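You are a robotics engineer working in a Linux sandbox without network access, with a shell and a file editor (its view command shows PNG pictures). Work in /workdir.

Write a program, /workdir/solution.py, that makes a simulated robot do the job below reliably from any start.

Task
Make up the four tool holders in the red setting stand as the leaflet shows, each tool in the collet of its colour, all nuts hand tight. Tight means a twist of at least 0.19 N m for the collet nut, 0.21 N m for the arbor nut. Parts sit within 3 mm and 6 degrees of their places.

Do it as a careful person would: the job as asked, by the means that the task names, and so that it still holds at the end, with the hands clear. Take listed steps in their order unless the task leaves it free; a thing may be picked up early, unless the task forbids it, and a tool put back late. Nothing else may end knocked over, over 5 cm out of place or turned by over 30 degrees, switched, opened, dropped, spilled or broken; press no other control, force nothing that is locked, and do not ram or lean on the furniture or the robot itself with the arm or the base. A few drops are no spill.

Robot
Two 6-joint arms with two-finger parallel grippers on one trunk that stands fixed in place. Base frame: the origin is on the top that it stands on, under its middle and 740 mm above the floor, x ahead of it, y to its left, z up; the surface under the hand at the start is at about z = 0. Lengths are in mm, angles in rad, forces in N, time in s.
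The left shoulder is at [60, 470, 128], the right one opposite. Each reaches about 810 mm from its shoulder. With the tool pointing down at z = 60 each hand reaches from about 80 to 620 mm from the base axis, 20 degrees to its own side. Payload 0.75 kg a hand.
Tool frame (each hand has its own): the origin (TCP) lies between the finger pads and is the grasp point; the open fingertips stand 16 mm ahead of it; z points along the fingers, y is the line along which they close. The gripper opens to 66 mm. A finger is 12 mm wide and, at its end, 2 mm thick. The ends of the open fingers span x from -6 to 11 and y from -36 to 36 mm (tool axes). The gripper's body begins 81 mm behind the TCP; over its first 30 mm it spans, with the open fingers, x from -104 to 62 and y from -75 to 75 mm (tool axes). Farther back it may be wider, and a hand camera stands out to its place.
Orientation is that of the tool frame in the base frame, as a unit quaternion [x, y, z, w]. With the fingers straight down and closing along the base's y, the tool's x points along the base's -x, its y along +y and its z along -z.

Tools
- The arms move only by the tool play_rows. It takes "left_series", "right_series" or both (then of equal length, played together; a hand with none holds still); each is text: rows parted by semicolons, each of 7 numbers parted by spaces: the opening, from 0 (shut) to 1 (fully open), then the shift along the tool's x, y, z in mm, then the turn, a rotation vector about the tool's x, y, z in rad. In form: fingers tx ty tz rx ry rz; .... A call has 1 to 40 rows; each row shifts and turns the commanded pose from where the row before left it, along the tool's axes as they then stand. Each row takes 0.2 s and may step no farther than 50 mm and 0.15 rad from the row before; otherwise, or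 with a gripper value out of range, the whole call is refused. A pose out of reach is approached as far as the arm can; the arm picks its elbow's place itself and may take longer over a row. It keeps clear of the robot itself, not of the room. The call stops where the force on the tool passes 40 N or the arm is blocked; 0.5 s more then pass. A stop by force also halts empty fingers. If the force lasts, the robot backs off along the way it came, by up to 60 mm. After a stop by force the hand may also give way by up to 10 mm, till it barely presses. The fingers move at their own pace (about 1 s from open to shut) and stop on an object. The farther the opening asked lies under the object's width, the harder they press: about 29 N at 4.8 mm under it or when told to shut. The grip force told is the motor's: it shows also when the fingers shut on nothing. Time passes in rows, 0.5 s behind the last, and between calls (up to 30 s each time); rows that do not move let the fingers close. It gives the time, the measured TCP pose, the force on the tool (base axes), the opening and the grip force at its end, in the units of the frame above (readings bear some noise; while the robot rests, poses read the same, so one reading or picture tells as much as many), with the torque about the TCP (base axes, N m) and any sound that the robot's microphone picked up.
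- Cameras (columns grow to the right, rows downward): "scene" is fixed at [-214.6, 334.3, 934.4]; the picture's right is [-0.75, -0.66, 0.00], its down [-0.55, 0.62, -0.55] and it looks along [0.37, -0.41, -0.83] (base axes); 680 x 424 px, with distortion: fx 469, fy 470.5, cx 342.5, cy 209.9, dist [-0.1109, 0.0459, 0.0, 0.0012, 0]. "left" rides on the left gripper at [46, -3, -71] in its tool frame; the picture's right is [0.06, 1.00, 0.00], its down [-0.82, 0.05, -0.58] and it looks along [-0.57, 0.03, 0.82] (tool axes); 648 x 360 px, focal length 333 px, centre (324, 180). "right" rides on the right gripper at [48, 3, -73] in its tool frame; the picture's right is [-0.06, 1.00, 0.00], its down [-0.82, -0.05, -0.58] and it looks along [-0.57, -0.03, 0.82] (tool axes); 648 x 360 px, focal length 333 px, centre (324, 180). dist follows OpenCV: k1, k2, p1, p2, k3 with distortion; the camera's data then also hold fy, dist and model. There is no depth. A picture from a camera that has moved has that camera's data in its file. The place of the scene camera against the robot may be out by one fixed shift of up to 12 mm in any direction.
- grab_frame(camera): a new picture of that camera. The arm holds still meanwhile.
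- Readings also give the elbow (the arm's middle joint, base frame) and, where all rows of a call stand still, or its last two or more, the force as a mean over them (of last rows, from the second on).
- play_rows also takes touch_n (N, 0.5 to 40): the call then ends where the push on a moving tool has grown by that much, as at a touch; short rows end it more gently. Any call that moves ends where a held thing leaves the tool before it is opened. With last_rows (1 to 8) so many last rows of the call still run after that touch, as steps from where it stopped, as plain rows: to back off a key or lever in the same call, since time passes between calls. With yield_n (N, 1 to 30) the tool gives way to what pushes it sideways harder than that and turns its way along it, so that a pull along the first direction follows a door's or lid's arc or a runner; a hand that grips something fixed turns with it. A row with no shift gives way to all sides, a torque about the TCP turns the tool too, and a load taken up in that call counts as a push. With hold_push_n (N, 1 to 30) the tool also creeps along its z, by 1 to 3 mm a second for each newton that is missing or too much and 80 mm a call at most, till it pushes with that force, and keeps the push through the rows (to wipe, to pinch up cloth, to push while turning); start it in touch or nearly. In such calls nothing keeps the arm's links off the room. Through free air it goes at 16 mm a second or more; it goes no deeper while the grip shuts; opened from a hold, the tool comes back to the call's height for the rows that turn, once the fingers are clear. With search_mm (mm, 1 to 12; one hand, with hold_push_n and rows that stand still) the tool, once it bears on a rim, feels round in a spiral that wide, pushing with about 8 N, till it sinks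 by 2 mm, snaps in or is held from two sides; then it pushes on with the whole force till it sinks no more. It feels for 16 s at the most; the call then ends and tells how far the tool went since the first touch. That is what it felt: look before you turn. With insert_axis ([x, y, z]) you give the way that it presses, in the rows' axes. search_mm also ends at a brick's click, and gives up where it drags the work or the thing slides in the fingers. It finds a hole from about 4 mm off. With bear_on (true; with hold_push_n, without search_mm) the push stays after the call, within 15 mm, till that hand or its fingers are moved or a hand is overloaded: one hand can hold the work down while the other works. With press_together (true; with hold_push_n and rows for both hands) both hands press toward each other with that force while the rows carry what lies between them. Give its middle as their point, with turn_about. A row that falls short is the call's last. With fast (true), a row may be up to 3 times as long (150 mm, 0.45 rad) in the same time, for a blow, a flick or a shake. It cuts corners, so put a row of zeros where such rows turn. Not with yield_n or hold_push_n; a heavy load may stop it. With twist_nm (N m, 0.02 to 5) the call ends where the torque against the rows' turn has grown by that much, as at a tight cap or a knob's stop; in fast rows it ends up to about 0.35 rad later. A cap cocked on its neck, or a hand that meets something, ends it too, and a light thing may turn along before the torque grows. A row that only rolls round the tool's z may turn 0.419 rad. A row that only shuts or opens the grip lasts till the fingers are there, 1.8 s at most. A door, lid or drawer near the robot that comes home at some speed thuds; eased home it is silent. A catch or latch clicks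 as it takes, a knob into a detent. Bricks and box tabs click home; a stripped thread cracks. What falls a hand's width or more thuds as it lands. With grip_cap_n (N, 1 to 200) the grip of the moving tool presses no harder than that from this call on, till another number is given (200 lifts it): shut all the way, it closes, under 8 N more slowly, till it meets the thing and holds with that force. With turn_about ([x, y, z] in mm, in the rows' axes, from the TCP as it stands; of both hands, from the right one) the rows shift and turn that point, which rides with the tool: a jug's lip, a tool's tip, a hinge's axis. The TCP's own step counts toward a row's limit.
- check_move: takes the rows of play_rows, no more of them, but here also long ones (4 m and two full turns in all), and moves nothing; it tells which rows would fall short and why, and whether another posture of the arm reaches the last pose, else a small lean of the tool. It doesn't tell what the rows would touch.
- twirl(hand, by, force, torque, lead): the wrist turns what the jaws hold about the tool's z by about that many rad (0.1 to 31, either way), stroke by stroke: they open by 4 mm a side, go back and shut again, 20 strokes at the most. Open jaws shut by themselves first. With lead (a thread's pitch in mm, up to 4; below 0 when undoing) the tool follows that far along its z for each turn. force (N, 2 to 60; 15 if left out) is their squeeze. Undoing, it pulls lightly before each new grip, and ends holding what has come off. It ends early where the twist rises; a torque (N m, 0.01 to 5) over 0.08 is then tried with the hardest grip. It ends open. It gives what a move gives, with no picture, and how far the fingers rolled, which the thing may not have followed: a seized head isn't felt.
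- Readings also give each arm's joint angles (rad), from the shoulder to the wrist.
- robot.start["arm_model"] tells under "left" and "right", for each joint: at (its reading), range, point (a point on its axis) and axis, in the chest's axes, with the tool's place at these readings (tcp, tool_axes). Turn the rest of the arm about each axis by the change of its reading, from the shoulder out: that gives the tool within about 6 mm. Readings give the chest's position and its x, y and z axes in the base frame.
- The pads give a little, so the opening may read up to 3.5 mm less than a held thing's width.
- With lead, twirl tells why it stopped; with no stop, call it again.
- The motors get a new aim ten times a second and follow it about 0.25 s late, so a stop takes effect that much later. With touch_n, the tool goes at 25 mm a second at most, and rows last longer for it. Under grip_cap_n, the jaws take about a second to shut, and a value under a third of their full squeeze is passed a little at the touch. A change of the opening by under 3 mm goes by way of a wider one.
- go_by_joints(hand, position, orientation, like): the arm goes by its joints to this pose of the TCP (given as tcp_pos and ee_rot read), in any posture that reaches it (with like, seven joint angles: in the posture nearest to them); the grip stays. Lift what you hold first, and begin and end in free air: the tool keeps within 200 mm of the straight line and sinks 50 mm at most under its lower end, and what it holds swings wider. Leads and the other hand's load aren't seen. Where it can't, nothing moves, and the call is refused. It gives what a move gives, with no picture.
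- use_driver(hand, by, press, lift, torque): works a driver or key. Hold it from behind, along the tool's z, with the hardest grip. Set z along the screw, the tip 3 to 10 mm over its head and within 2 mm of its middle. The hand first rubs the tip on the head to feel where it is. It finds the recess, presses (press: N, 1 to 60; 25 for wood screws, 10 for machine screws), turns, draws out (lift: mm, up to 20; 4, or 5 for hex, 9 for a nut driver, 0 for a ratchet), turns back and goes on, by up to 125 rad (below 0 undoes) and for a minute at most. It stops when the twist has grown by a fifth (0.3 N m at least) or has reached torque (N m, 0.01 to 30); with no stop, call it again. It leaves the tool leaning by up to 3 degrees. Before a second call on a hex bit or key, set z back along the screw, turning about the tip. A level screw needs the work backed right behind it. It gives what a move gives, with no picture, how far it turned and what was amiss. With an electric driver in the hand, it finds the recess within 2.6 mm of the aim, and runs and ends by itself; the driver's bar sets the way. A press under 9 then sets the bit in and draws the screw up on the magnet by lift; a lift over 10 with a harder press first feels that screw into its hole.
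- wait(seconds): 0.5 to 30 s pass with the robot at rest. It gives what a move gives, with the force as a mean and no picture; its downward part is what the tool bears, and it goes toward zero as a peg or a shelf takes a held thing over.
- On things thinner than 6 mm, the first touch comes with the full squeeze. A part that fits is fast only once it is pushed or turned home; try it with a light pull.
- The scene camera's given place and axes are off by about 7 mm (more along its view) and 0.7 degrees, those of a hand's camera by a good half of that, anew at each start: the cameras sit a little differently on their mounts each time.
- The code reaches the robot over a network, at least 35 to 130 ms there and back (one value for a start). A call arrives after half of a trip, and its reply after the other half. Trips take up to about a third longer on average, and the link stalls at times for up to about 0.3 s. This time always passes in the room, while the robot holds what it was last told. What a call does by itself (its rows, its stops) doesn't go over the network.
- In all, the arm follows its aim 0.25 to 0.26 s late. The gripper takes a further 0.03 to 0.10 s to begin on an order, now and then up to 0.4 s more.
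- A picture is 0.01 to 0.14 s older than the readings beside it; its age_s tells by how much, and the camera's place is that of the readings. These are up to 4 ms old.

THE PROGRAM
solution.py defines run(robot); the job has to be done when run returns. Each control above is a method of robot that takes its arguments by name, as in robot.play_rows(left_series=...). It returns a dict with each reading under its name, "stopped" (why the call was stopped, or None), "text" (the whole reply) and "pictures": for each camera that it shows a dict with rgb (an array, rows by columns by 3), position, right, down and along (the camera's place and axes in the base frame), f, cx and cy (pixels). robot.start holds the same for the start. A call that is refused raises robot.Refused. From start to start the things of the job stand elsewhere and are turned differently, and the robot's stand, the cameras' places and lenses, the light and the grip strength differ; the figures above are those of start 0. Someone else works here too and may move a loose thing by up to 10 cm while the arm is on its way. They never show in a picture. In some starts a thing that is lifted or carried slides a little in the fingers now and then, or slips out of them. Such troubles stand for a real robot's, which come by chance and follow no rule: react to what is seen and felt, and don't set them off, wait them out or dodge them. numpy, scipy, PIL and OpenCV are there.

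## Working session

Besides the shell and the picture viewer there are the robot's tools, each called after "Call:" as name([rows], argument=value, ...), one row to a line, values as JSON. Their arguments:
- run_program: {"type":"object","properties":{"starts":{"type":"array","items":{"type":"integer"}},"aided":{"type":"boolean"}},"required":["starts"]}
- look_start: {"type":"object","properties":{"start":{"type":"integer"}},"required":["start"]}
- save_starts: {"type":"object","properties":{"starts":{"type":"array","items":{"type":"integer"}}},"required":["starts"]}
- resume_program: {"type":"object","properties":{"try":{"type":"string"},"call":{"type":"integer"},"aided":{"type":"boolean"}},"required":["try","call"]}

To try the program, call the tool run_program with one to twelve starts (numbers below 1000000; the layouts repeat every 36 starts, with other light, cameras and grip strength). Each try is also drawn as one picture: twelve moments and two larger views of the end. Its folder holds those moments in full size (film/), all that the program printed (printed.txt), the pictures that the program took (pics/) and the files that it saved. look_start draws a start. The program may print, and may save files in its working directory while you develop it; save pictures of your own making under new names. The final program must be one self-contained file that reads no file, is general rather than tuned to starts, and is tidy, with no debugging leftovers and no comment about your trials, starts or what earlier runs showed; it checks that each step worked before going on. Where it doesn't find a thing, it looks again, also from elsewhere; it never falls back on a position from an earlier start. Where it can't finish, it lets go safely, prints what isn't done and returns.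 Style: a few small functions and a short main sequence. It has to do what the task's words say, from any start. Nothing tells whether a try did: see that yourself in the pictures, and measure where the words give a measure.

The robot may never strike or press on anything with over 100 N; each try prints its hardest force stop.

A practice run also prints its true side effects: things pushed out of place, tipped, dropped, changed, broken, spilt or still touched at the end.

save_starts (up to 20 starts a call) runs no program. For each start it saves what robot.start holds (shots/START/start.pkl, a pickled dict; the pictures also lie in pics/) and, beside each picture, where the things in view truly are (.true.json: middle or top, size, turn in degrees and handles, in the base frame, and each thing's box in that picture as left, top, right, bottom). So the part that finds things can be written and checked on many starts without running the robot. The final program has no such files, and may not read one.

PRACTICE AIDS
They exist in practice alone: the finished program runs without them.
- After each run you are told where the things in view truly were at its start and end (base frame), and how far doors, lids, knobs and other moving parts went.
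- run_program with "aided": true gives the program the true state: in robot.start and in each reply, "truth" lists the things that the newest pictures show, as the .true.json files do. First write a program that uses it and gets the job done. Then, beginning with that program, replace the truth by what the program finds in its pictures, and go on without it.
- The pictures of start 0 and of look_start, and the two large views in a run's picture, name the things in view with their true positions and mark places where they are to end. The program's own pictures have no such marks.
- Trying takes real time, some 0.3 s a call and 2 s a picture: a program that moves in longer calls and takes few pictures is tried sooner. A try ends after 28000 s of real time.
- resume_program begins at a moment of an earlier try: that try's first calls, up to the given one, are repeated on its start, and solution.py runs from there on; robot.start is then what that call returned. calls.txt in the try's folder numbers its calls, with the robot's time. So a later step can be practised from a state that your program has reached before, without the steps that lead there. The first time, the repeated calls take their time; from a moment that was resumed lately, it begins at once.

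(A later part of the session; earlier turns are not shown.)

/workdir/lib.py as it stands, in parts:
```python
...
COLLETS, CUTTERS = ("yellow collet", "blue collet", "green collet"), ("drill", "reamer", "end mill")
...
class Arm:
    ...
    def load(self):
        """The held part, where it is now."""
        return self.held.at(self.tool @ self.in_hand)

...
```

```bash
cd /workdir && cat src/a_geometry.py src/b_solids.py src/c_vision.py
```

```text
"""Makes up the four tool holders in the red setting stand.

Both arms first calibrate their joints and hand cameras on the stand and survey the table. Each part is then
looked at from close by, carried to its place in the leaflet's order and checked there.
Lengths are in mm, angles in rad. A pose is a 4 x 4 matrix; a part's z runs along its axis, upward when fitted.
"""
from contextlib import suppress
from functools import cached_property, lru_cache
from itertools import combinations_with_replacement

import cv2
import numpy as np
from scipy.optimize import least_squares
from scipy.spatial.transform import Rotation
from scipy.stats import gmean

X, Y, Z = 0, 1, 2
UP = np.array([0.0, 0.0, 1.0])


class Trouble(Exception):
    """A step did not work."""


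class Lost(Exception):
    """A part that is needed is nowhere to be found."""


# ---------------------------------------------------------------- poses

def spin(axis, angle):
    """Pose(s) turned about one axis."""
    i, j = (axis + 1) % 3, (axis + 2) % 3
    pose = np.zeros(np.shape(angle) + (4, 4))
    pose[..., axis, axis] = pose[..., 3, 3] = 1
    pose[..., i, i] = pose[..., j, j] = np.cos(angle)
    pose[..., j, i] = np.sin(angle)
    pose[..., i, j] = -np.sin(angle)
    return pose


def shift(vector):
    pose = np.tile(np.eye(4), np.shape(vector)[:-1] + (1, 1))
    pose[..., :3, 3] = vector
    return pose


def inverse(pose):
    return np.linalg.inv(pose)


def place(pose):
    return pose[..., :3, 3]


def carried(pose, points):
    """Points of a frame, given in the frame's parent."""
    return points @ np.swapaxes(pose[..., :3, :3], -1, -2) + pose[..., None, :3, 3]


def to_twist(pose):
    """A pose as rotation vector and shift."""
    return np.concatenate([Rotation.from_matrix(pose[..., :3, :3]).as_rotvec(), place(pose)], -1)


def from_twist(twist):
    pose = shift(twist[..., 3:])
    pose[..., :3, :3] = Rotation.from_rotvec(twist[..., :3]).as_matrix()
    return pose


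def length(vector):
    return np.linalg.norm(vector, axis=-1)


def unit(vector):
    return vector / (length(vector)[..., None] + 1e-12)


def pointing(point, axis):
    """Pose(s) at a point with z along an axis."""
    axis = np.asarray(axis, float)
    lean = np.arctan2(length(axis[..., :2]), axis[..., 2])
    return shift(point) @ spin(Z, np.arctan2(axis[..., 1], axis[..., 0])) @ spin(Y, lean)


def grid(*axes):
    """All combinations of the given values, one per row."""
    return np.stack(np.meshgrid(*axes, indexing="ij"), -1).reshape(-1, len(axes)).astype(float)


def span(low, high, step):
    return np.linspace(low, high, int(np.ceil(abs(high - low) / step)) + 1)


def circle(count):
    return np.arange(count) * 2 * np.pi / count


def spread(rows, count):
    """So many of the rows, as far from each other as can be by their first three columns."""
    chosen, distance = [0], length(rows[:, :3] - rows[0, :3])
    while len(chosen) < count:
        chosen.append(distance.argmax())
        distance = np.minimum(distance, length(rows[:, :3] - rows[chosen[-1], :3]))
    return rows[chosen]


# ---------------------------------------------------------------- shapes

# Look of each material: hue and its tolerance (degrees), range of saturation, range of brightness (table = 1).
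MATERIALS = {
    "any": (0, 999, -1, 9, -1, 99),
    "steel": (0, 999, -1, 9, -1, 99),
    "dark": (0, 999, -1, 9, -1, 0.55),
    "white": (0, 999, -1, 0.2, 0.6, 99),
    "red": (4, 14, 0.45, 9, 0.15, 99),
    "wood": (32, 10, 0.22, 0.6, 0.5, 99),
    "yellow": (51, 14, 0.45, 9, 0.45, 99),
    "brass": (40, 15, 0.5, 9, 0.2, 99),
    "green": (115, 45, 0.28, 9, 0.15, 99),
    "teal": (180, 14, 0.25, 9, 0.15, 99),
    "blue": (224, 18, 0.3, 9, 0.15, 99),
}
NAMES = list(MATERIALS)
LOOKS = np.array(list(MATERIALS.values()), np.float32)


class Solid:
    """A turned part. Its outline lists (radius, height, material from there on): outward, up and back in."""

    def __init__(self, *outline):
        self.start = np.array([corner[:2] for corner in outline], float)
        step = np.roll(self.start, -1, 0) - self.start
        self.size = length(step)
        self.way = unit(step)
        self.normal = self.way[:, ::-1] * [1, -1]
        self.offset = (self.normal * self.start).sum(1)
        self.material = np.array([NAMES.index(corner[2]) for corner in outline])
        self.radius, self.top = self.start.max(0)
        self.bottom = self.start[:, 1].min()
        self.middle = (self.top + self.bottom) / 2
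        self.bound = np.hypot(self.radius, self.top - self.middle)
        self.skin = self.surface(2.0)

    def surface(self, step):
        """Points spread over the surface."""
        rings = np.vstack([a + span(0, size, step)[:, None] * way for a, way, size in zip(self.start, self.way, self.size)])
        points = [(r * np.cos(a), r * np.sin(a), h) for r, h in rings for a in circle(int(2 * np.pi * r / step) + 1)]
        return np.array(points)

    def holds(self, points):
        """Whether points lie well inside the material."""
        inside = cv2.erode(cv2.fillPoly(np.zeros((200, 64), np.uint8), [np.round(self.start + [0, 80]).astype(np.int32)], 1), np.ones((5, 5)))
        return inside[np.clip(points[:, Z] + 80.5, 0, 199).astype(int), np.minimum(length(points[:, :2]) + 0.5, 63).astype(int)] > 0

    def cast(self, eye, rays):
        """Distance to the surface along unit rays (infinite for a miss) and the stretch of the outline that is hit."""
        out, up = self.normal.T
        a, b, c = (rays[:, :2] ** 2).sum(1)[:, None], rays[:, :2] @ eye[:2, None], eye[:2] @ eye[:2]
        u, v = self.offset - up * eye[2], up * rays[:, 2:]
        root = out ** 2 * (b * b - a * c) + 2 * b * u * v + a * u * u + c * v * v
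        reach = -(out ** 2 * b + u * v + out * np.sqrt(np.abs(root))) / (out ** 2 * a - v * v + 1e-15)
        r = np.sqrt(np.abs(a * reach ** 2 + 2 * b * reach + c)) - self.start[:, 0]
        h = eye[2] + reach * rays[:, 2:] - self.start[:, 1]
        along = r * self.way[:, 0] + h * self.way[:, 1]
        hit = (root >= -1e-9) & (reach > 0) & (np.abs(r * out + h * up) < 0.01) & (along >= 0) & (along <= self.size)
        reach = np.where(hit, reach, np.inf)
        return reach.min(1), reach.argmin(1)

    def edges(self, eye, step):
        """Points on rims and contours as seen from the eye, their tangents and the two stretches that meet there."""
        points, tangents, stretches = [], [], []
        for i, ((r, h), (out, up), way) in enumerate(zip(self.start, self.normal, self.way)):
            if r > 0:
                a = circle(int(np.clip(2 * np.pi * r / step, 12, 64)))
                points.append(np.c_[r * np.cos(a), r * np.sin(a), h + 0 * a])
                tangents.append(np.c_[-np.sin(a), np.cos(a), 0 * a])
                stretches.append(np.tile([i, (i - 1) % len(self.start)], (len(a), 1)))
            cosine = (self.offset[i] - up * eye[2]) / (out * length(eye[:2]) + 1e-9)
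            if out > 0.3 and abs(cosine) < 1:
                count = int(np.clip(self.size[i] / step, 1, 16))
                line = self.start[i] + (np.arange(count)[:, None] + 0.5) / count * self.size[i] * way
                for a in np.arctan2(eye[1], eye[0]) + np.array([-1, 1]) * np.arccos(cosine):
                    points.append(line[:, [0, 0, 1]] * [np.cos(a), np.sin(a), 1])
                    tangents.append(np.tile(way[[0, 0, 1]] * [np.cos(a), np.sin(a), 1], (count, 1)))
                    stretches.append(np.full((count, 2), i))
        return np.vstack(points), np.vstack(tangents), np.vstack(stretches)


def ring(inner, outer, height, wall, face):
    """A ring; its radii are given at the bottom and at the top."""
    return Solid((inner[0], 0, face), (outer[0], 0, wall), (outer[1], height, face), (inner[1], height, wall))


def holder(*nose):
    """A steep-taper holder; its origin lies on the face of the flange that rests on the pot."""
    return Solid((0, -70, "steel"), (4, -70, "steel"), (5.5, -67, "steel"), (5.5, -63, "steel"), (3.5, -61, "steel"),
                 (3.5, -53, "steel"), (8, -53, "steel"), (16.1, 0, "dark"), (22.75, 0, "dark"), (22.75, 19.9, "dark"),
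                 *[(r, h, "steel") for r, h in nose])


def collet(bore, colour):
    return Solid((bore, 0, "steel"), (9.3, 0, "steel"), (12.3, 21, colour), (12.5, 21, colour), (12.5, 30.8, colour),
                 (9.8, 30.8, colour), (9.5, 33.8, colour), (bore + 1.1, 33.8, colour), (bore, 32.5, colour), (bore, 21, "steel"))


BAND = 43.5, 51.3


def cutter(radius, height, colour, flutes="steel"):
    """A cutter: its shank, a coloured band and the flutes."""
    return Solid((0, 0, "steel"), (radius, 0, "steel"), (radius, BAND[0], colour), (radius, BAND[1], "steel"),
                 (radius, 53, flutes), (radius, height, "steel"), (0, height, "steel"))


SOCKET_DEPTH = 16.0


def socket(radius):
    """The wood around a hole in the board, made for a cutter of some radius."""
    return ring((radius + 0.7,) * 2, (20, 20), SOCKET_DEPTH, "any", "any")


POT = Solid((8, 13, "red"), (26.66, 13, "red"), (26.66, 83.4, "red"), (26.06, 84, "red"), (17.08, 84, "red"))
POT_PITCH = 85.0
CHUCK = holder((16, 19.9), (16, 43.5), (15.55, 55.5), (13.55, 55.5), (9.7, 34.2), (0, 34.2))
ARBOR = holder((17.9, 19.9), (17.9, 34.2), (8, 34.2), (8, 71.6), (5.8, 71.6), (5.8, 83.3), (0, 83.3))
COLLET_NUT = Solid((16, 0, "dark"), (21.25, 0, "dark"), (21.25, 16, "dark"), (19.6, 17.7, "dark"), (19.15, 21.6, "dark"),
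                   (11, 21.6, "dark"), (11, 16.3, "dark"), (16, 16.3, "dark"))
BRUSH = Solid((9.05, 0, "steel"), (15.5, 0, "teal"), (27.3, 0.5, "any"), (27.4, 12.5, "teal"), (15.5, 14.2, "steel"), (9.1, 14.2, "steel"))
RACK_POT = Solid((8, 10, "any"), (26.5, 10, "any"), (26.5, 80, "white"), (17.3, 80, "any"))
RACK_PITCH = 90.0


class Kind:
    """A kind of part. Its mark is the material that it is sought by; the mark's middle lies at some height of its axis."""

    def __init__(self, name, solid, count, mark, mark_height):
        self.name, self.solid, self.count, self.mark, self.mark_height = name, solid, count, mark, mark_height
        self.edge_points, self.tangents, self.face_points, self.signs = map(np.float32, zip(*map(self.aspect, span(0.02, 3.12, 0.2))))

    def aspect(self, lean, count=40):
        """The part as seen at an angle to its axis: edge points, their tangents, and points on (+) and off (-) its mark."""
        eye = np.array([300 * np.sin(lean), 0, 300 * np.cos(lean) + self.mark_height])
        points, tangents, _ = self.solid.edges(eye, 3.0)
        seen = self.solid.cast(eye, unit(points - eye))[0] > length(points - eye) - 1.5
        edges = spread(np.c_[points, tangents][seen], count)
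        faces = np.vstack([self.solid.skin, self.solid.skin * [1.3, 1.3, 1]])
        reach, stretch = self.solid.cast(eye, unit(faces - eye))
        seen = reach > length(faces - eye) - 1
        marked = np.isfinite(reach) & (self.solid.material[stretch] == NAMES.index(self.mark))
        on = faces[seen & marked] if np.any(seen & marked) else self.mark_height * UP[None]
        faces = np.vstack([spread(on, 12), spread(faces[seen & ~marked], 12)])
        return edges[:, :3] - self.mark_height * UP, edges[:, 3:], faces - self.mark_height * UP, np.repeat([1 / 12, -1 / 12], 12)


KINDS = {kind.name: kind for kind in [
    Kind("brush", BRUSH, 1, "teal", 12),
    Kind("arbor nut", ring((7.2, 6.35), (15.2, 15.55), 13.8, "red", "red"), 1, "red", 10),
    Kind("yellow collet", collet(4.3, "yellow"), 1, "yellow", 28),
    Kind("blue collet", collet(5.3, "blue"), 1, "blue", 28),
    Kind("green collet", collet(6.3, "green"), 1, "green", 28),
    Kind("collet nut", COLLET_NUT, 3, "dark", 14),
    Kind("washer", ring((8.6, 8.3), (17.7, 17.9), 9, "steel", "white"), 1, "white", 8),
    Kind("spacer", ring((8.7, 9.1), (15.05, 14.6), 15.9, "brass", "steel"), 1, "brass", 10),
    Kind("reamer", cutter(5, 100, "blue"), 1, "blue", 47),
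    Kind("end mill", cutter(6, 83, "green"), 1, "green", 47),
    Kind("drill", cutter(4, 95, "yellow", "brass"), 1, "yellow", 47),
    Kind("arbor", ARBOR, 1, "dark", 10),
    Kind("chuck", CHUCK, 3, "dark", 10),
]}
HOLDERS, NUTS = ("chuck", "arbor"), ("collet nut", "arbor nut")
EITHER_WAY_UP = ("spacer", "brush", "washer", "arbor nut")
COLLETS, CUTTERS = ("yellow collet", "blue collet", "green collet"), ("drill", "reamer", "end mill")

# Heights of the parts' origins over the table: when fitted, and when the fingers let go of them or begin to screw.
SEATED = {**dict.fromkeys(HOLDERS, 84), **dict.fromkeys(COLLETS + CUTTERS, 118),
          "collet nut": 131, "spacer": 118, "brush": 134, "washer": 148, "arbor nut": 157}
LET_GO = {**SEATED, **dict.fromkeys(HOLDERS, 99), **dict.fromkeys(COLLETS, 125), "collet nut": 137, "arbor nut": 165}
KEY_HEIGHT = 7.0
WEIGHTS = {"chuck": 5.5, "arbor": 6.0, "collet nut": 1.2}


class Thing:
    """A solid at a pose. A part notes whether it is fitted and turned home, a nut also the turns that it is wound on."""

    def __init__(self, name, solid, pose):
        self.name, self.solid, self.pose = name, solid, pose
        self.fitted = self.turned = False
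        self.wound = 0.0

    @property
    def centre(self):
        return place(self.pose) + self.solid.middle * self.axis

    @property
    def axis(self):
        return self.pose[:3, Z]

    def at(self, pose):
        return Thing(self.name, self.solid, pose)

    def skin(self):
        return carried(self.pose, self.solid.skin)

    def top(self):
        return self.skin()[:, Z].max()

    def underside(self):
        return self.skin()[:, Z].min()

    @property
    def mark(self):
        return place(self.pose) + KINDS[self.name].mark_height * self.axis

    @property
    def foot(self):
        """The point of the axis that enters first."""
        return place(self.pose) + self.solid.bottom * self.axis


def overlap(thing, others):
    """Whether a thing takes up room that another one has."""
    for other in others:
        if length(other.centre - thing.centre) < thing.solid.bound + other.solid.bound:
            between = inverse(other.pose) @ thing.pose
            inside = other.solid.holds(carried(between, thing.solid.skin)), thing.solid.holds(carried(inverse(between), other.solid.skin))
            alike = other.solid is thing.solid or other.name in HOLDERS and thing.name in HOLDERS
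            if max(map(np.mean, inside)) > 0.08 or alike and length(other.centre - thing.centre) < max(15, 1.2 * thing.solid.radius):
                return True
    return False


def first_hits(things, eye, rays):
    """For each ray: distance, number of the thing (-1 for none), stretch and material of the first surface."""
    reach = np.full(len(rays), np.inf)
    which, stretch, material = np.full(len(rays), -1), np.full(len(rays), -1), np.zeros(len(rays), int)
    for number, thing in enumerate(things):
        offset = thing.centre - eye
        near = np.flatnonzero(offset @ offset - np.maximum(rays @ offset, 0) ** 2 < thing.solid.bound ** 2)
        if len(near):
            turn = thing.pose[:3, :3]
            distance, hit = thing.solid.cast((eye - place(thing.pose)) @ turn, rays[near] @ turn)
            nearer = distance < reach[near]
            near, hit = near[nearer], hit[nearer]
            reach[near], which[near], stretch[near], material[near] = distance[nearer], number, hit, thing.solid.material[hit]
    return reach, which, stretch, material


# ---------------------------------------------------------------- pictures

WIDTH, HEIGHT = 648, 360
# Outline of a finger as its camera sees it: tool x, y beyond half the opening, z.
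FINGER_OUTLINE = np.array([[18.5, 27.8, -40], [8.2, 0.3, 16], [-1.5, -0.3, 16], [-21.2, 4.4, -50]])


# Plans of the table have rows along x and columns along y.
PLAN_CORNER, PLAN_SHAPE, PLAN_CELL = np.array([-120.0, -860.0]), (440, 820), 2.0


def plan_cells(points):
    index = np.clip(np.round((points[..., :2] - PLAN_CORNER) / PLAN_CELL), 0, np.array(PLAN_SHAPE) - 1).astype(int)
    return index[..., 0], index[..., 1]


def plan_points(marked, height):
    """The marked cells of a plan as points on a level."""
    cells = np.argwhere(marked)
    return np.c_[cells * PLAN_CELL + PLAN_CORNER, np.full(len(cells), height)]


def likeness(hsv, material):
    """How well colours fit materials (by number), from 0 to 1."""
    hue, tolerance, pale, rich, dim, bright = np.moveaxis(LOOKS[material], -1, 0)
    h, s, v = np.moveaxis(hsv, -1, 0)
    margin = np.minimum((tolerance - np.abs((h - hue + 180) % 360 - 180)) / 8, np.minimum(s - pale, rich - s) / 0.2)
    return np.clip(0.5 + np.minimum(margin, np.minimum(v - dim, bright - v) / 0.2), 0, 1)


def sample(image, pixels):
    """Values of a picture between its pixels; these come as a table of rows and columns."""
    return cv2.remap(image, pixels.astype(np.float32), None, cv2.INTER_LINEAR, borderMode=cv2.BORDER_REPLICATE)


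class View:
    """A hand camera's picture. Its pose follows the arm's calibration."""

    def __init__(self, arm, rgb, reading, gap):
        self.arm, self.rgb, self.reading, self.gap = arm, rgb, reading, gap
        self.update()

    def update(self):
        self.tool = self.arm.tool_at(self.reading + self.arm.offsets)
        self.pose = self.tool @ self.arm.mount
        self.eye = place(self.pose)
        self.free = self.arm.lens.between_fingers(self.arm.mount, self.gap)

    def project(self, points):
        return self.arm.lens.project((points - self.eye) @ self.pose[:3, :3])

    def rays(self, pixels):
        return self.arm.lens.rays(pixels) @ self.pose[:3, :3].T

    def on_level(self, pixels, height):
        rays = self.rays(pixels)
        return self.eye + rays * ((height - self.eye[Z]) / np.minimum(rays[..., 2:], -0.01))

    def shows(self, pixels):
        return lookup(self.free, pixels)

    def hsv(self, colours):
        return cv2.cvtColor((colours / self.arm.lens.grey).astype(np.float32), cv2.COLOR_RGB2HSV)

    def mask(self, material):
        return likeness(self.hsv(self.rgb), NAMES.index(material))

    @cached_property
    def grain(self):
        """For each pixel the direction across the edges near it, as a doubled angle."""
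        image = np.sqrt(cv2.GaussianBlur(self.rgb, (0, 0), 0.7) / self.arm.lens.grey).astype(np.float32)
        dx, dy = cv2.Sobel(image, -1, 1, 0, scale=1 / 8), cv2.Sobel(image, -1, 0, 1, scale=1 / 8)
        energy = (dx * dx + dy * dy).sum(2, keepdims=True) + 0.03 ** 2
        return self.softened(np.dstack([(dx * dx - dy * dy).sum(2), 2 * (dx * dy).sum(2)]) / energy)

    def softened(self, image):
        return np.atleast_3d(cv2.GaussianBlur(image.astype(np.float32), (0, 0), 1.2)) * self.free[..., None]

    def plan(self, image, height):
        """A picture of this view, laid onto a level; zero where it is not seen or too far off."""
        lens = self.arm.lens
        level = np.array([[0, PLAN_CELL, PLAN_CORNER[X]], [PLAN_CELL, 0, PLAN_CORNER[Y]], [0, 0, height], [0, 0, 1]])
        onto = np.array([[lens.focal, 0, lens.centre[0]], [0, lens.focal, lens.centre[1]], [0, 0, 1]]) @ inverse(self.pose)[:3] @ level
        plan = cv2.warpPerspective(image.astype(np.float32), onto, PLAN_SHAPE[::-1], flags=cv2.INTER_LINEAR | cv2.WARP_INVERSE_MAP)
        rows, columns = np.ogrid[:PLAN_SHAPE[0], :PLAN_SHAPE[1]]
        below = (self.eye[:2] - PLAN_CORNER) / PLAN_CELL
        near = (rows - below[X]) ** 2 + (columns - below[Y]) ** 2 < (1.6 * (self.eye[Z] - height) / PLAN_CELL) ** 2
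        return plan * (near & (onto[2, 0] * columns + onto[2, 1] * rows + onto[2, 2] > 0))


def lookup(mask, pixels):
    """A picture mask at pixels; those outside take the values of its border."""
    column, row = np.moveaxis(np.clip(np.round(pixels), 0, [WIDTH - 1, HEIGHT - 1]).astype(int), -1, 0)
    return mask[row, column]


class Lens:
    def __init__(self, picture):
        self.focal = picture["f"]
        self.centre = np.array([picture["cx"], picture["cy"]]) - 0.5
        self.grey = np.full(3, 170.0)

    def project(self, points):
        depth = points[..., 2:]
        return np.where(depth > 5, points[..., :2] / np.maximum(depth, 5) * self.focal + self.centre, -1e4)

    def rays(self, pixels):
        flat = (pixels - self.centre) / self.focal
        return unit(np.concatenate([flat, np.ones_like(flat[..., :1])], -1))

    def finger_corners(self, mount, gap, side):
        return self.project(carried(inverse(mount), (FINGER_OUTLINE + [0, gap / 2, 0]) * [1, side, 1]))

    def between_fingers(self, mount, gap):
        """The part of the picture that the fingers leave free."""
        free = np.zeros((HEIGHT, WIDTH), np.uint8)
        free[3:-3, 3:-3] = 1
        for side in (-1, 1):
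            outer, upper, lower, inner = self.finger_corners(mount, gap, side)
            wedge = np.array([upper + 900 * unit(outer - upper), upper, lower, lower + 900 * unit(inner - lower)], np.int32)
            cv2.fillPoly(free, [wedge], 0)
            cv2.polylines(free, [wedge], True, 0, 9)
        return free.astype(bool)

    def balance(self, views):
        """Takes the table's grey as the measure of colour and brightness."""
        colours = np.vstack([view.rgb[::4, ::4][view.free[::4, ::4]] for view in views]).astype(float)
        plain = colours[(np.ptp(colours, axis=1) < 0.25 * colours.max(1)) & (colours.max(1) > 70)]
        self.grey = np.median(plain, axis=0)


def visible_edges(view, things, others):
    """Edge points of the things in a view, a step across each (a pixel, or more from close by) and the materials on either side."""
    points, tangents, stretches, owners = [], [], [], []
    for number, thing in enumerate(things):
        eye = carried(inverse(thing.pose), view.eye[None])[0]
        p, t, s = thing.solid.edges(eye, 4 * max(110, length(thing.centre - view.eye)) / view.arm.lens.focal)
        points.append(carried(thing.pose, p))
        tangents.append(t @ thing.pose[:3, :3].T)
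        stretches.append(s)
        owners.append(np.full(len(p), number))
    points, tangents, stretches, owners = map(np.concatenate, (points, tangents, stretches, owners))
    pixels = view.project(points)
    across = unit(view.project(points + 0.1 * tangents) - pixels)[:, ::-1] * [1, -1]
    across *= np.maximum(1, 110 / length(points - view.eye))[:, None]
    shown = view.shows(pixels)
    points, stretches, owners, pixels, across = (a[shown] for a in (points, stretches, owners, pixels, across))
    beside = pixels + np.array([-2.2, -0.3, 0.3, 2.2])[:, None, None] * across
    _, which, stretch, material = (a.reshape(4, -1) for a in first_hits(things + others, view.eye, view.rays(beside).reshape(-1, 3)))
    face = which * 100 + stretch
    borders = ((which[1:3] == owners) & (stretch[1:3, :, None] == stretches).any(2)).any(0) & (face[1] != face[2])
    outline = (which[1] != which[2]) | (material[1] != material[2])
    wide = (face[0] == face[1]) & (face[2] == face[3])
    keep = borders & (wide | outline & (material[0] == material[1]) & (material[2] == material[3]))
    return points[keep], across[keep], material[[0, 3]].T[keep]


def find_edges(view, pixels, across, materials, window):
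    """Seeks the picture's edge across each expected one: how far off it lies (pixels) and how sure it is (0 to 1)."""
    steps = np.arange(-window - 2.5, window + 2.6, 0.5)
    line = pixels[:, None] + steps[:, None] * across[:, None]
    along = across[:, None, ::-1] * [1, -1]
    colours = sum(sample(view.rgb, line + k * along).astype(np.float32) for k in (-1, 0, 1)) / 3
    slope = length(colours[:, 2:] - colours[:, :-2]) / view.arm.lens.grey.mean()
    before, peak, after = slope[:, 2:-4], slope[:, 3:-3], slope[:, 4:-2]
    hsv = view.hsv(colours)
    first, second = likeness(hsv, materials[:, :1]), likeness(hsv, materials[:, 1:])
    distinct = (materials > NAMES.index("steel")) & (materials[:, :1] != materials[:, 1:])
    sure = peak ** 2 / (peak ** 2 + 0.08 ** 2) * (peak >= before) * (peak >= after) * view.shows(line[:, 4:-4])
    sure *= first[:, :-8] * second[:, 8:] * (1 - 0.7 * distinct[:, :1] * first[:, 8:]) * (1 - 0.7 * distinct[:, 1:] * second[:, :-8])
    best = np.arange(len(pixels)), (sure * peak ** 0.3 * np.exp(-0.5 * (steps[4:-4] / window) ** 2)).argmax(1)
    fine = 0.25 * (after - before)[best] / np.maximum(2 * peak - before - after, 1e-6)[best]
    return steps[4:-4][best[1]] + np.clip(fine, -0.25, 0.25), sure[best]


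def edge_equations(view, pose, points, across):
    """Pixel positions of points fixed to a pose, and how these move across their edges with the pose's twist."""
    seen = carried(inverse(view.pose) @ pose, points)
    pixels = view.arm.lens.project(seen)
    pull = np.c_[across, -(across * seen[:, :2]).sum(1) / seen[:, 2]] * view.arm.lens.focal / seen[:, 2:]
    pull = pull @ view.pose[:3, :3].T @ pose[:3, :3]
    return pixels, np.c_[np.cross(points, pull), pull]


def fit_edges(views, things, others, pose, doubt, windows):
    """Moves things, as one body with the given pose, onto their edges in the views.

    The doubt is the covariance of the pose's twist. Returns the new pose, the information that the pictures give
    on it and the share of the expected edges that was found.
    """
    guess, prior = pose, np.linalg.inv(doubt)
    information, share = np.zeros((6, 6)), 0.0
    for window in windows:
        moved = [thing.at(pose @ inverse(guess) @ thing.pose) for thing in things]
        found = []
        for view in views:
            points, across, materials = visible_edges(view, moved, others)
            if len(points):
                pixels = view.project(points)
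                off, sure = find_edges(view, pixels, across, materials, window)
                found.append((view, carried(inverse(pose), points), across / length(across)[:, None] ** 2, pixels + off[:, None] * across, sure))
        if sum(len(entry[1]) for entry in found) < 10:
            return guess, np.zeros((6, 6)), 0.0
        for step in range(4):
            misses, slopes = [], []
            for view, points, across, goal, _ in found:
                pixels, slope = edge_equations(view, pose, points, across)
                misses.append(((goal - pixels) * across).sum(1))
                slopes.append(slope)
            miss, slope, sure = np.concatenate(misses), np.vstack(slopes), np.concatenate([entry[4] for entry in found])
            scale = max(0.5, window / (1 + 1.5 * step))
            weight = sure / (1 + (miss / scale) ** 2) ** 2 / (1 + scale) ** 2
            information = slope.T @ (slope * weight[:, None])
            pull = slope.T @ (weight * miss) - prior @ to_twist(inverse(guess) @ pose)
            pose = pose @ from_twist(np.linalg.solve(information + prior, pull))
        share = np.mean(sure * (np.abs(miss) < 1.2))
    return pose, information, share


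def doubt_of(turn, move):
    """Covariance of a twist from the standard errors of its turn and its shift."""
    return np.diag(np.r_[np.broadcast_to(turn, 3), np.broadcast_to(move, 3)].astype(float) ** 2)
```

```bash
cd /workdir && cat src/d_arm.py; cat off.py; cat t62.py; cat ed.py; cat dev/r9.py
```

```text
# ---------------------------------------------------------------- arms

UPPER_ARM, FOREARM, HAND = np.array([59.55, 0, 300.0]), 300.0, 199.9
ELBOW_SET = np.arctan2(UPPER_ARM[X], UPPER_ARM[Z])
# The joints stay in these ranges, clear of their stops, a straight elbow and a straight wrist.
JOINT_LOW = np.array([-2.2, -1.6, 0.42, -2.9, 0.2, -2.95])
JOINT_HIGH = np.array([2.2, 1.17, 2.9, 2.9, 2.14, 2.95])
# By friction each joint trails its command by so much, and by a share of its sag on top.
FRICTION, LOAD_FRICTION = np.array([0.004, 0.002, 0.007, 0.002, 0.002, 0.004]), np.array([0, 0.62, 0.15, 0, 0, 0])
STIFFNESS = np.array([43.0, 265.0, 227.0, 40.0, 37.0, 20.0])   # N m for each rad
OPEN = 66.0


def link_poses(joints):
    """Poses of the forearm and of the tool in the shoulder's frame."""
    q = np.moveaxis(joints, -1, 0)
    forearm = spin(Z, q[0]) @ spin(Y, q[1]) @ shift(UPPER_ARM) @ spin(Y, q[2])
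    return forearm, forearm @ shift(FOREARM * UP) @ spin(Z, q[3]) @ spin(Y, q[4]) @ spin(Z, q[5]) @ shift(HAND * UP)


def joints_for(tool):
    """Joints for tool poses in the shoulder's frame; NaN where the wrist is out of reach."""
    wrist = place(tool) - HAND * tool[..., :3, Z]
    out, upper = length(wrist[..., :2]), length(UPPER_ARM)
    cosine = (length(wrist) ** 2 - upper ** 2 - FOREARM ** 2) / (2 * upper * FOREARM)
    bend = np.arccos(np.where((np.abs(cosine) < 1) & (out > 90), cosine, np.nan))
    waist = np.arctan2(wrist[..., Y], wrist[..., X])
    lean = np.arctan2(out, wrist[..., Z]) - np.arctan2(FOREARM * np.sin(bend), upper + FOREARM * np.cos(bend))
    m = spin(Y, -lean - bend) @ spin(Z, -waist) @ tool
    return np.stack([waist, lean - ELBOW_SET, bend + ELBOW_SET, np.arctan2(m[..., 1, 2], m[..., 0, 2]),
                     np.arccos(np.clip(m[..., 2, 2], -1, 1)), np.arctan2(m[..., 2, 1], -m[..., 2, 0])], -1)


def sag(joints):
    """How far gravity pulls the joints beyond their commands."""
    q = np.moveaxis(joints, -1, 0)
    upper, fore = np.sin(q[1] + ELBOW_SET), np.sin(q[1] + q[2])
    pitch = np.cos(q[1] + q[2]) * np.cos(q[3]) * np.sin(q[4]) + fore * np.cos(q[4])
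    return np.stack([0 * fore, 0.010 * upper + 0.009 * fore + 0.003 * pitch, 0.012 * fore + 0.004 * pitch,
                     0 * fore, 0.006 * pitch, 0 * fore], -1)


def sag_by_load(joints, middle):
    """How far each newton of a load at a point of the tool's frame pulls the joints."""
    nudged = joints[..., None, :] + 0.001 * np.eye(7, 6)
    height = carried(link_poses(nudged)[1], middle[None])[..., 0, Z]
    return (height[..., 6:] - height[..., :6]) / STIFFNESS


def straight(start, end, step=12.0):
    """Poses from one to another along a line, the first left out."""
    twist = to_twist(inverse(start) @ end)
    count = int(max(length(twist[3:]) / step, length(twist[:3]) / 0.148)) + 1
    return start @ from_twist(np.linspace(0, 1, count + 1)[1:, None] * twist)


class Arm:
    """One arm with its gripper and camera. Poses and joints are the true ones, as far as the calibration knows them."""

    def __init__(self, robot, side):
        self.robot, self.side = robot, side
        self.sign = 1 if side == "left" else -1
        self.built_shoulder = np.add(robot.start["arm_model"][side]["point"][1], robot.start["chest position"])
        self.read(robot.start)
        picture = robot.start["pictures"][side]
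        camera = shift(picture["position"])
        camera[:3, :3] = Rotation.from_matrix(np.transpose([picture["right"], picture["down"], picture["along"]])).as_matrix()
        self.built_mount = inverse(self.told) @ camera
        self.lens = Lens(picture)
        self.set_errors(np.zeros(15))
        self.opening = OPEN
        self.held, self.in_hand, self.grip = None, None, None
        self.mishaps = np.zeros((0, 6))
        self.forget_command()

    def set_errors(self, errors):
        """Takes the joints' offsets (6), the twist of the camera on its mount (6) and the shoulder's shift (3)."""
        self.errors, self.offsets = errors, errors[:6]
        self.mount = self.built_mount @ from_twist(errors[6:12])
        self.base = shift(self.built_shoulder + errors[12:])

    def read(self, reply):
        self.angles = reply[self.side + "_joint angles"]
        self.reading = np.delete(self.angles, 2) * [-self.sign, 1, 1, -self.sign, 1, -self.sign]
        self.told = shift(reply[self.side + "_tcp_pos"])
        self.told[:3, :3] = Rotation.from_quat(reply[self.side + "_ee_rot"]).as_matrix()
        self.gap, self.torque = reply[self.side + "_finger_gap"], np.array(reply[self.side + "_ft_torque"])
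        return reply

    def sag(self, joints):
        if self.held is None:
            return sag(joints)
        return sag(joints) + WEIGHTS.get(self.held.name, 0.5) * sag_by_load(joints, self.held.at(self.in_hand).centre)

    def friction(self, joints):
        return FRICTION + LOAD_FRICTION * np.abs(self.sag(joints))

    def take(self, thing, in_hand):
        """Notes what the hand holds from now on, if anything."""
        before = self.sag(self.reading)
        self.held, self.in_hand = thing, in_hand
        self.bias = self.bias + before - self.sag(self.reading)

    def forget_command(self):
        """After a stop or a push the robot's command is about the one that holds the arm where it is."""
        self.command_known, self.bias = False, -self.sag(self.reading)
        self.command = self.reading + self.bias

    def renew_command(self):
        """Gives the robot a known command that holds the arm where it is. This needs free air around the hand."""
        command = self.reading - self.sag(self.reading)
        goal = self.told @ inverse(link_poses(self.reading)[1]) @ link_poses(command)[1]
        with suppress(self.robot.Refused):
            self.read(self.robot.go_by_joints(hand=self.side, position=place(goal).tolist(), like=list(self.angles),
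                                              orientation=Rotation.from_matrix(goal[:3, :3]).as_quat().tolist()))
            self.command, self.command_known, self.bias = command, True, -self.sag(self.reading)

    def holds(self):
        """Whether the fingers are shut on something as wide as their grip expects."""
        return self.opening == 0 and self.grip.width - 5.5 < self.gap < self.grip.width + 3

    @property
    def load(self):
        """The held part, where it is now."""
        return self.held.at(self.tool @ self.in_hand)

    @property
    def joints(self):
        return self.reading + self.offsets

    @property
    def tool(self):
        return self.tool_at(self.joints)

    def tool_at(self, joints):
        return self.base @ link_poses(joints)[1]

    def solve(self, tool, margin=0.0):
        """Joints for tool poses; NaN where they cannot be reached with a margin."""
        joints = joints_for(inverse(self.base) @ tool)
        reading = joints - self.offsets
        return np.where(((reading > JOINT_LOW + margin) & (reading < JOINT_HIGH - margin)).all(-1)[..., None], joints, np.nan)

    def row(self, step=np.zeros(6)):
        return " ".join(f"{value:.5f}" for value in (self.opening / OPEN, *step[3:], *step[:3]))

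    def rows(self, poses):
        return [self.row(step) for step in to_twist(inverse(poses[:-1]) @ poses[1:])]

    def commanded_poses(self, commands):
        """Poses that lead through commanded joints in steps that are small enough for a row."""
        poses = [link_poses(self.command)[1]]
        for pose in link_poses(commands)[1]:
            poses.extend(straight(poses[-1], pose, 49.0))
        return np.array(poses)

    def allowed(self, poses):
        """Whether the robot finds the way through commanded poses in reach and clear of its own body."""
        rows = self.rows(poses[np.unique(np.linspace(0, len(poses) - 1, 41).astype(int))])
        try:
            return "every row is in reach" in self.robot.check_move(**{self.side + "_series": ";".join(rows)})["text"]
        except self.robot.Refused:
            return False

    def play(self, rows, **options):
        """Plays rows and tells whether they were stopped or fell short."""
        for first in range(0, len(rows), 40):
            try:
                reply = self.read(self.robot.play_rows(**{self.side + "_series": ";".join(rows[first:first + 40])}, **options))
            except self.robot.Refused as refusal:
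                self.forget_command()
                raise Trouble("a move of the %s arm was refused" % self.side) from refusal
            if reply["stopped"] or "out of reach" in reply["text"]:
                self.forget_command()
                return True
        if "hold_push_n" in options:
            self.forget_command()
        return False

    def commands_for(self, path):
        """Commands that take the arm through joints, leading each joint by its friction."""
        path = np.vstack([self.joints, path]) - self.offsets
        leads = [np.clip((self.command - self.reading - self.bias) / self.friction(self.reading), -1, 1)]
        for step in np.diff(path, axis=0):
            leads.append(np.where(np.abs(step) > 0.001, np.sign(step), leads[-1]))
        return (path + self.bias + self.sag(self.reading) - self.sag(path) + leads * self.friction(path))[1:], leads[-1]

    def follow(self, path, free=True):
        """Moves through joints and tells whether it got there. In free air the joints' pull is learned anew."""
        start, (commands, lead) = self.reading, self.commands_for(path)
        poses = self.commanded_poses(commands)
        if not self.allowed(poses) or self.play(self.rows(poses)):
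            self.mishaps = np.vstack([self.mishaps, path[-1]])
            return False
        self.command = commands[-1]
        if np.abs(self.command - self.reading).max() > 0.25:
            self.forget_command()
            return False
        self.bias = self.bias + self.sag(start) - self.sag(self.reading)
        lag, friction = self.command - self.reading, self.friction(self.reading)
        if free:
            moved = ((self.reading - start) * lead > 0.002) | (np.abs(self.reading - start) > 0.03)
            self.bias = np.clip(np.where(moved, (self.bias + lag - lead * friction) / 2, self.bias), lag - friction, lag + friction)
        return True

    def shunned(self, joints):
        """A cost for postures near those at which something went wrong."""
        return 8 * np.exp(-(length(joints[:, None] - self.mishaps) / 0.3) ** 2).sum(1)

    def look(self):
        picture = self.robot.grab_frame(camera=self.side)["pictures"][self.side]
        return View(self, np.ascontiguousarray(picture["rgb"]), self.reading, self.gap)

    def roll(self, angle, step=0.4, **options):
        """Turns the tool about its own axis. Tells whether it was stopped."""
        count = int(abs(angle) / step) + 1
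        self.command = self.command + angle * np.eye(6)[5]
        return self.play([self.row(np.r_[0, 0, angle / count, 0, 0, 0])] * count, **options)

    def set_opening(self, opening):
        self.opening = float(np.clip(opening, 0, OPEN))
        self.play([self.row()])

    def release(self, opening):
        """Opens the fingers, once the arm neither presses nor pulls."""
        poses = self.commanded_poses((self.reading + self.bias)[None])
        self.command = self.reading + self.bias
        self.play(self.rows(poses))
        self.set_opening(opening)


import pickle,glob,re,os,time
from lib import *
from mont import load,mont
from truths import truth
np.set_printoptions(suppress=True,precision=2,linewidth=200)
def open_run(run):
    s=int(run.split('start')[1]); d='runs/'+run
    class R: start=load(s%36)
    cell=Cell(R); err,st,sg,greys=pickle.load(open(d+'/cal.pkl','rb')); views=[]; cell.set_stand(st)
    arms={a.side:a for a in cell.arms}
    P=[pickle.load(open(f,'rb')) for f in sorted(glob.glob(d+'/v/*.pkl'))]
    for p in P: a=arms[p['side']]; a.built_mount,a.built_shoulder=p['built_mount'],p['shoulder']
    for a,e,g in zip(cell.arms,err,greys): a.set_errors(e); a.lens.grey=g
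    cell.sightings=[(arms[x[0]],)+tuple(x[1:]) for x in sg]
    for i,p in enumerate(P):
        v=View(arms[p['side']],cv2.imread(d+'/v/%03d.png'%i)[...,::-1].copy(),p['reading'],p['gap']); v.n=i; v.info=p; views.append(v)
    return cell,views
NM={'collet chuck':'chuck','brush arbor':'arbor','spacer sleeve':'spacer','deburring brush':'brush','brush washer':'washer'}
def true_thing(t):
    so=KINDS[NM.get(t['name'],t['name'])].solid; a,b=np.radians([t['yaw'],t['tilt']]); ax=np.array([np.cos(a)*np.sin(b),np.sin(a)*np.sin(b),np.cos(b)])
    return Thing(NM.get(t['name'],t['name']),so,pointing(np.array(t['centre'])-so.middle*ax,ax))
def true_things(s): return [true_thing(t) for t in truth(s) if NM.get(t['name'],t['name']) in KINDS]
def draw(view,things,others=(),im=None,col=(0,255,0)):
    im=view.rgb[...,::-1].copy() if im is None else im
    for t in things:
        p,_,_=visible_edges(view,[t],[o for o in others if o is not t])
        for u in view.project(p): im[int(round(u[1])),int(round(u[0]))]=col
    return im
def crop(view,im,thing,size=200,R=None):
    c=view.project(thing.centre); r=(R or thing.solid.bound*1.25)*332.6/length(thing.centre-view.eye); k=size/2/r
    return cv2.warpAffine(im,np.array([[k,0,size/2-k*c[0]],[0,k,size/2-k*c[1]]]),(size,size),flags=cv2.INTER_CUBIC)
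import sys,cv2
from mont import mont
ims=[]
for spec in sys.argv[1:]:
    run,ns=spec.split(':')
    for n in map(int,ns.split(',')):
        im=cv2.imread('runs/%s/v/%03d.png'%(run,n)); cv2.putText(im,'%s %d'%(run[9:],n),(5,25),0,0.8,(0,0,255),2); ims.append(im)
cv2.imwrite('tmp/a.png',mont(ims,3 if len(ims)>4 else 2))
def sub(f,a,b,n=1):
    f=f if '/' in f else __import__('glob').glob('src/%s_*.py'%f)[0]
    s=open(f).read(); assert a in s,(f,a); open(f,'w').write(s.replace(a,b,n))
def between(f,a,b,new):
    """replaces from the start of a up to (not including) b"""
    f=f if '/' in f else __import__('glob').glob('src/%s_*.py'%f)[0]
    s=open(f).read(); i=s.index(a); j=len(s) if b is None else s.index(b,i+1); open(f,'w').write(s[:i]+new+s[j:])
run=guarded(run)
```

```bash
cd /workdir && cat src/[a-z]_*.py > lib.py && cat > t110.py <<'EOF'
from off import *
import sys
rows=[]
for run in sorted(os.listdir('runs')):
    if not re.match(r'0(2[5-9]|3\d)_start',run) or not os.path.exists('runs/'+run+'/cal.pkl'): continue
    P=[(f,pickle.load(open(f,'rb'))) for f in sorted(glob.glob('runs/'+run+'/v/*.pkl'))]
    idx=[i for i,(f,p) in enumerate(P) if p.get('held') and p['held'][0] in CUTTERS]
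    rows.append((run,idx))
    if len(rows)==1: print(P[idx[0]][1].keys(), P[idx[0]][1]['held'], [t for t in P[idx[0]][1]['truth'] if t['name'] in CUTTERS])
print(len(rows),sum(len(i) for r,i in rows))
pickle.dump(rows,open('tmp/cutter_views.pkl','wb'))
EOF
python t110.py; cat src/e_room.py | head -130; grep -n "GRIPS" -A25 src/i_plan.py | head -70
```

```text
# ---------------------------------------------------------------- free space and travel

def box(low, high, step=15):
    """Points on the faces of a box."""
    points = grid(*[span(a, b, step) for a, b in zip(low, high)])
    return points[((points == low) | (points == high)).any(1)]


HAND_POINTS = np.vstack([box((-24, -75, -100), (24, 75, -80), 17),      # rail
                         box((36, -18, -92), (62, 18, -68), 18),        # camera
                         box((-118, -27, -134), (-45, 27, -98), 19),    # bracket
                         [(45 * np.cos(a), 45 * np.sin(a), z) for a in circle(8) for z in (-140, -180, -220)]])
FINGER_POINTS = np.array([(x, y, z) for z in (16, 8, 0, -10, -22, -35, -48, -60, -72) for wide in [min(1, (16 - z) / 64)]
                          for x in span(-3 - 23 * wide, 9 + 17 * wide, 14) for y in span(0, 3 + 22 * wide, 14)])


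def finger_points(opening):
    finger = FINGER_POINTS + [0, opening / 2, 0]
    return np.vstack([finger, finger * [1, -1, 1]])


FOREARM_POINTS = np.array([(40 * np.cos(a), 40 * np.sin(a), z) for a in circle(6) for z in span(100, 300, 50)])


class Heights:
    """How high the table and all that stands on it rise, widened by several margins. None is kept from a given floor."""
    CELL, CORNER, SHAPE = 2.5, np.array([-300.0, -1000.0]), (500, 800)
    MARGINS = np.array([0, 2.5, 5, 10, 15, 25])

    def __init__(self, points, floor=-np.inf):
        top = np.zeros(self.SHAPE, np.float32)
        np.maximum.at(top, self.cells(points), points[:, Z].astype(np.float32))
        top = cv2.morphologyEx(top, cv2.MORPH_CLOSE, np.ones((3, 3), np.uint8))
        ground = np.minimum(top, floor)
        top[top <= floor] = -99
        layers = [top]
        for more in np.diff(self.MARGINS):
            size = 2 * int(more / self.CELL) + 1
            layers.append(cv2.dilate(layers[-1], cv2.getStructuringElement(cv2.MORPH_ELLIPSE, (size, size))) + np.float32(more))
        self.layers = np.maximum(np.dstack(layers), ground[..., None])

    def cells(self, points):
        index = np.clip(np.round((points[..., :2] - self.CORNER) / self.CELL), 0, np.array(self.SHAPE) - 1).astype(int)
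        return index[..., 0], index[..., 1]

    def top(self, points):
        return self.layers[(*self.cells(points), 0)]

    def clearance(self, points):
        """The widest margin that each set of points keeps; below zero where it touches."""
        kept = (points[..., 2:] > self.layers[self.cells(points)]).all(-2).sum(-1)
        return np.r_[-2.5, self.MARGINS][kept]

    def hides(self, eye, points):
        """Whether something stands between the eye and each point."""
        line = points[..., None, :] + np.linspace(0.04, 0.8, 20)[:, None] * (eye - points)[..., None, :]
        return (line[..., Z] < self.top(line)).any(-1)


@lru_cache(maxsize=3)
def shared_heights(packed_points, floor):
    return Heights(np.frombuffer(packed_points).reshape(-1, 3), floor)


def disc(x, y, radius, height):
    points = grid(span(-radius, radius, 4), span(-radius, radius, 4), [height])
    return points[length(points[:, :2]) <= radius] + [x, y, 0]


def body_points(arm, joints):
    forearm, tool = link_poses(joints)
    return np.concatenate([carried(arm.base @ tool, HAND_POINTS), carried(arm.base @ forearm, FOREARM_POINTS)], 1)


def arm_clearance(arm, heights, joints, opening, load=np.zeros((0, 3))):
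    """Clearance of the forearm, the hand and the points of a load (in the tool's frame) at each of the joints."""
    ahead = np.vstack([finger_points(opening), load])
    return np.concatenate([np.minimum(heights.clearance(body_points(arm, part)), heights.clearance(carried(arm.tool_at(part), ahead)))
                           for part in np.array_split(joints, len(joints) // 200 + 1)])


def foot_gap(arm, joints):
    """How far the commanded hand stays out of the zone that the robot keeps free around the arm's own foot."""
    points = carried(link_poses(joints - arm.offsets - sag(joints))[1], grid([0], [-41, 41], [-66, -33]))
    return np.hypot(np.maximum(length(points[..., :2]) - 80, 0), np.maximum(points[..., Z] + 52, 0)).min(-1) - 56


def wrist_radius(joints):
    """How far the wrist is from the waist's axis. Close to it, the robot no longer follows rows faithfully."""
    return length(UPPER_ARM) * np.sin(joints[:, 1] + ELBOW_SET) + FOREARM * np.sin(joints[:, 1] + joints[:, 2])


def joint_line(corners, step=0.04):
    return np.vstack([corners[:1]] + [np.linspace(a, b, int(np.abs(b - a).max() / step) + 2)[1:] for a, b in zip(corners, corners[1:])])


def paced(path, pace):
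    """The joints of a path that lie a row apart; a pace of 1 is the full speed."""
    poses = link_poses(path)[1]
    steps = to_twist(inverse(poses[:-1]) @ poses[1:])
    effort = np.r_[0, np.cumsum(np.maximum(length(steps[:, :3]) / 0.13, length(steps[:, 3:]) / 43) + 1e-9)]
    marks = np.linspace(0, effort[-1], int(effort[-1] / pace) + 2)[1:]
    return np.transpose([np.interp(marks, effort, column) for column in path.T])


def raised(arm, joints, rise):
    """The same wrist, drawn up and in."""
    tool = arm.tool_at(joints)
    inward = unit((place(arm.base) - place(tool)) * [1, 1, 0])
    options = arm.solve(shift(rise * UP + np.arange(0, 200, 15)[:, None] * inward) @ tool)
    options = options[options[:, 2] > min(0.8, joints[2])]
    return options[0] if len(options) else joints


def ways(arm, goal):
    """Yields ways to the joints as lists of corners: first the direct ones, then some roundabout ones."""
    start, rng = arm.joints, np.random.default_rng(len(arm.mishaps))
    yield [start, goal]
    for rise in (40, 90, 160):
        first, last = raised(arm, start, rise), raised(arm, goal, rise)
        yield [start, first, last, goal]
        yield [start, first, raised(arm, (first + last) / 2, rise), last, goal]
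        yield [start, first, *[np.r_[joints[0], -0.5, 1.5, joints[3:]] for joints in (first, last)], last, goal]
    for _ in range(40):
        first, last = (raised(arm, joints, rng.uniform(20, 160)) for joints in (start, goal))
        middle = first + rng.uniform() * (last - first) + rng.normal([0, -0.3, -0.2, 0, 0, 0], [0.3, 0.3, 0.3, 0.4, 0.4, 0.4])
        yield [start, first, np.clip(middle, JOINT_LOW + [0.1, 0.1, 0.35, 0.1, 0.1, 0.1], JOINT_HIGH - 0.1), last, goal]


def steered(arm, joints, point, goals):
24:HOLDER_GRIPS = (grips(10, 45, STEEP, (0, 8)) + grips(10, 45, (105, 120, 135), (0, 8))
25-                + grips(-16, 28, ACROSS, (0, 8), 9) + grips(-34, 23, ACROSS, (0, 8), 14))
26:COLLET_GRIPS = (grips(31, 25, SLIGHT + (36, 48)) + grips(26, 25, (45, 60, 75, 90), (8,), 2)
27-                + grips(26, 25, (35, 45), (11,), 3) + grips(16, 23, (105,) + OVER, (11,), 4) + end_grips(34, (10,))
28-                + grips(7, 20.5, (125, 135), (11,), 10))
29-
30-
31-def cutter_grips(height, width):
32-    """Grips on a standing cutter, and those with the very fingertips for one that lies."""
33-    return (grips(height, width, SLIGHT + (36, 48, 60)) + grips(62, width, (75, 90), (17.5 - width / 2,))
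34-            + grips(62, width, (60, 105), (20 - width / 2,), 2))
35-
36-
37-def ring_grips(height, width, thickness, side_height, side_depth):
38-    """Grips on a ring that lies flat, and those for one on its side."""
39-    return (grips(height, width, SLIGHT) + grips(side_height, width, SLANT, (side_depth,), 4)
40-            + grips(side_height - 3, width, (75, 100), (8,), 4) + end_grips(thickness, (0.45 * width,)))
41-
42-
43:GRIPS = {
44:    "chuck": grips(44, 32, SLIGHT) + HOLDER_GRIPS + grips(36, 32, ACROSS, (0, 8), 4),
45:    "arbor": grips(31.5, 35, SLIGHT, (11,), -2.5) + HOLDER_GRIPS + grips(48, 16, ACROSS, (0, 8), 8),
46:    **dict.fromkeys(COLLETS, COLLET_GRIPS),
47-    "drill": cutter_grips(74, 8), "reamer": cutter_grips(76, 10), "end mill": cutter_grips(68, 12),
48-    "collet nut": ring_grips(20, 42, 22, 14, 8) + grips(8, 42, OVER, (8,), 4),
49-    "spacer": ring_grips(19, 30, 16, 11, 10), "brush": ring_grips(19, 55, 14, 10, 11),
50-    "washer": ring_grips(18.5, 36, 9, 7.5, 14), "arbor nut": ring_grips(20, 30, 14, 10, 11),
51-}
52-
53-
54-class Place:
55-    """A pose at which a part is taken or let go, with what it goes into or onto there and the room around."""
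56-
57-    def __init__(self, cell, thing, pose, least_rise):
58-        there = thing.at(pose)
59-        self.pose, self.name, self.foot = pose, thing.name, there.foot
60-        self.column = cell.column(place(pose), [thing]) if pose[Z, Z] > 0.95 else []
61-        self.mouth = max([other.top() - there.underside() for other in self.column], default=0.0)
62-        self.rise = max(least_rise, self.mouth + 12 + KEY_HEIGHT * (thing.name in HOLDERS))
63-        self.heights = cell.heights([thing, *self.column], floor=1 + cell.support(there.centre))
64-
65-
66-class Stance:
67-    """How an arm stands to take or give a part: the tool there and above, the opening, and a cost for the risk."""
68-
69-    def __init__(self, arm, grip, tool, hover, opening, cost):
70-        self.arm, self.grip, self.tool, self.hover, self.opening, self.cost = arm, grip, tool, hover, opening, cost
71-
--
266:    return [(arm, grip) for arm in cell.arms for grip in GRIPS[thing.name]]
267-
268-
269-def fit_for_pot(thing, grip):
270-    """Whether a grip leaves free the end of the part that goes in first."""
271-    most_tilt = 0 if thing.name in NUTS else 1 if thing.name in EITHER_WAY_UP else np.pi
272-    return grip.height > 0 and abs(grip.tilt) <= most_tilt
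273-
274-Traceback (most recent call last):
  File "/workdir/t110.py", line 9, in <module>
    if len(rows)==1: print(P[idx[0]][1].keys(), P[idx[0]][1]['held'], [t for t in P[idx[0]][1]['truth'] if t['name'] in CUTTERS])
                             ~~~^^^
IndexError: list index out of range
```

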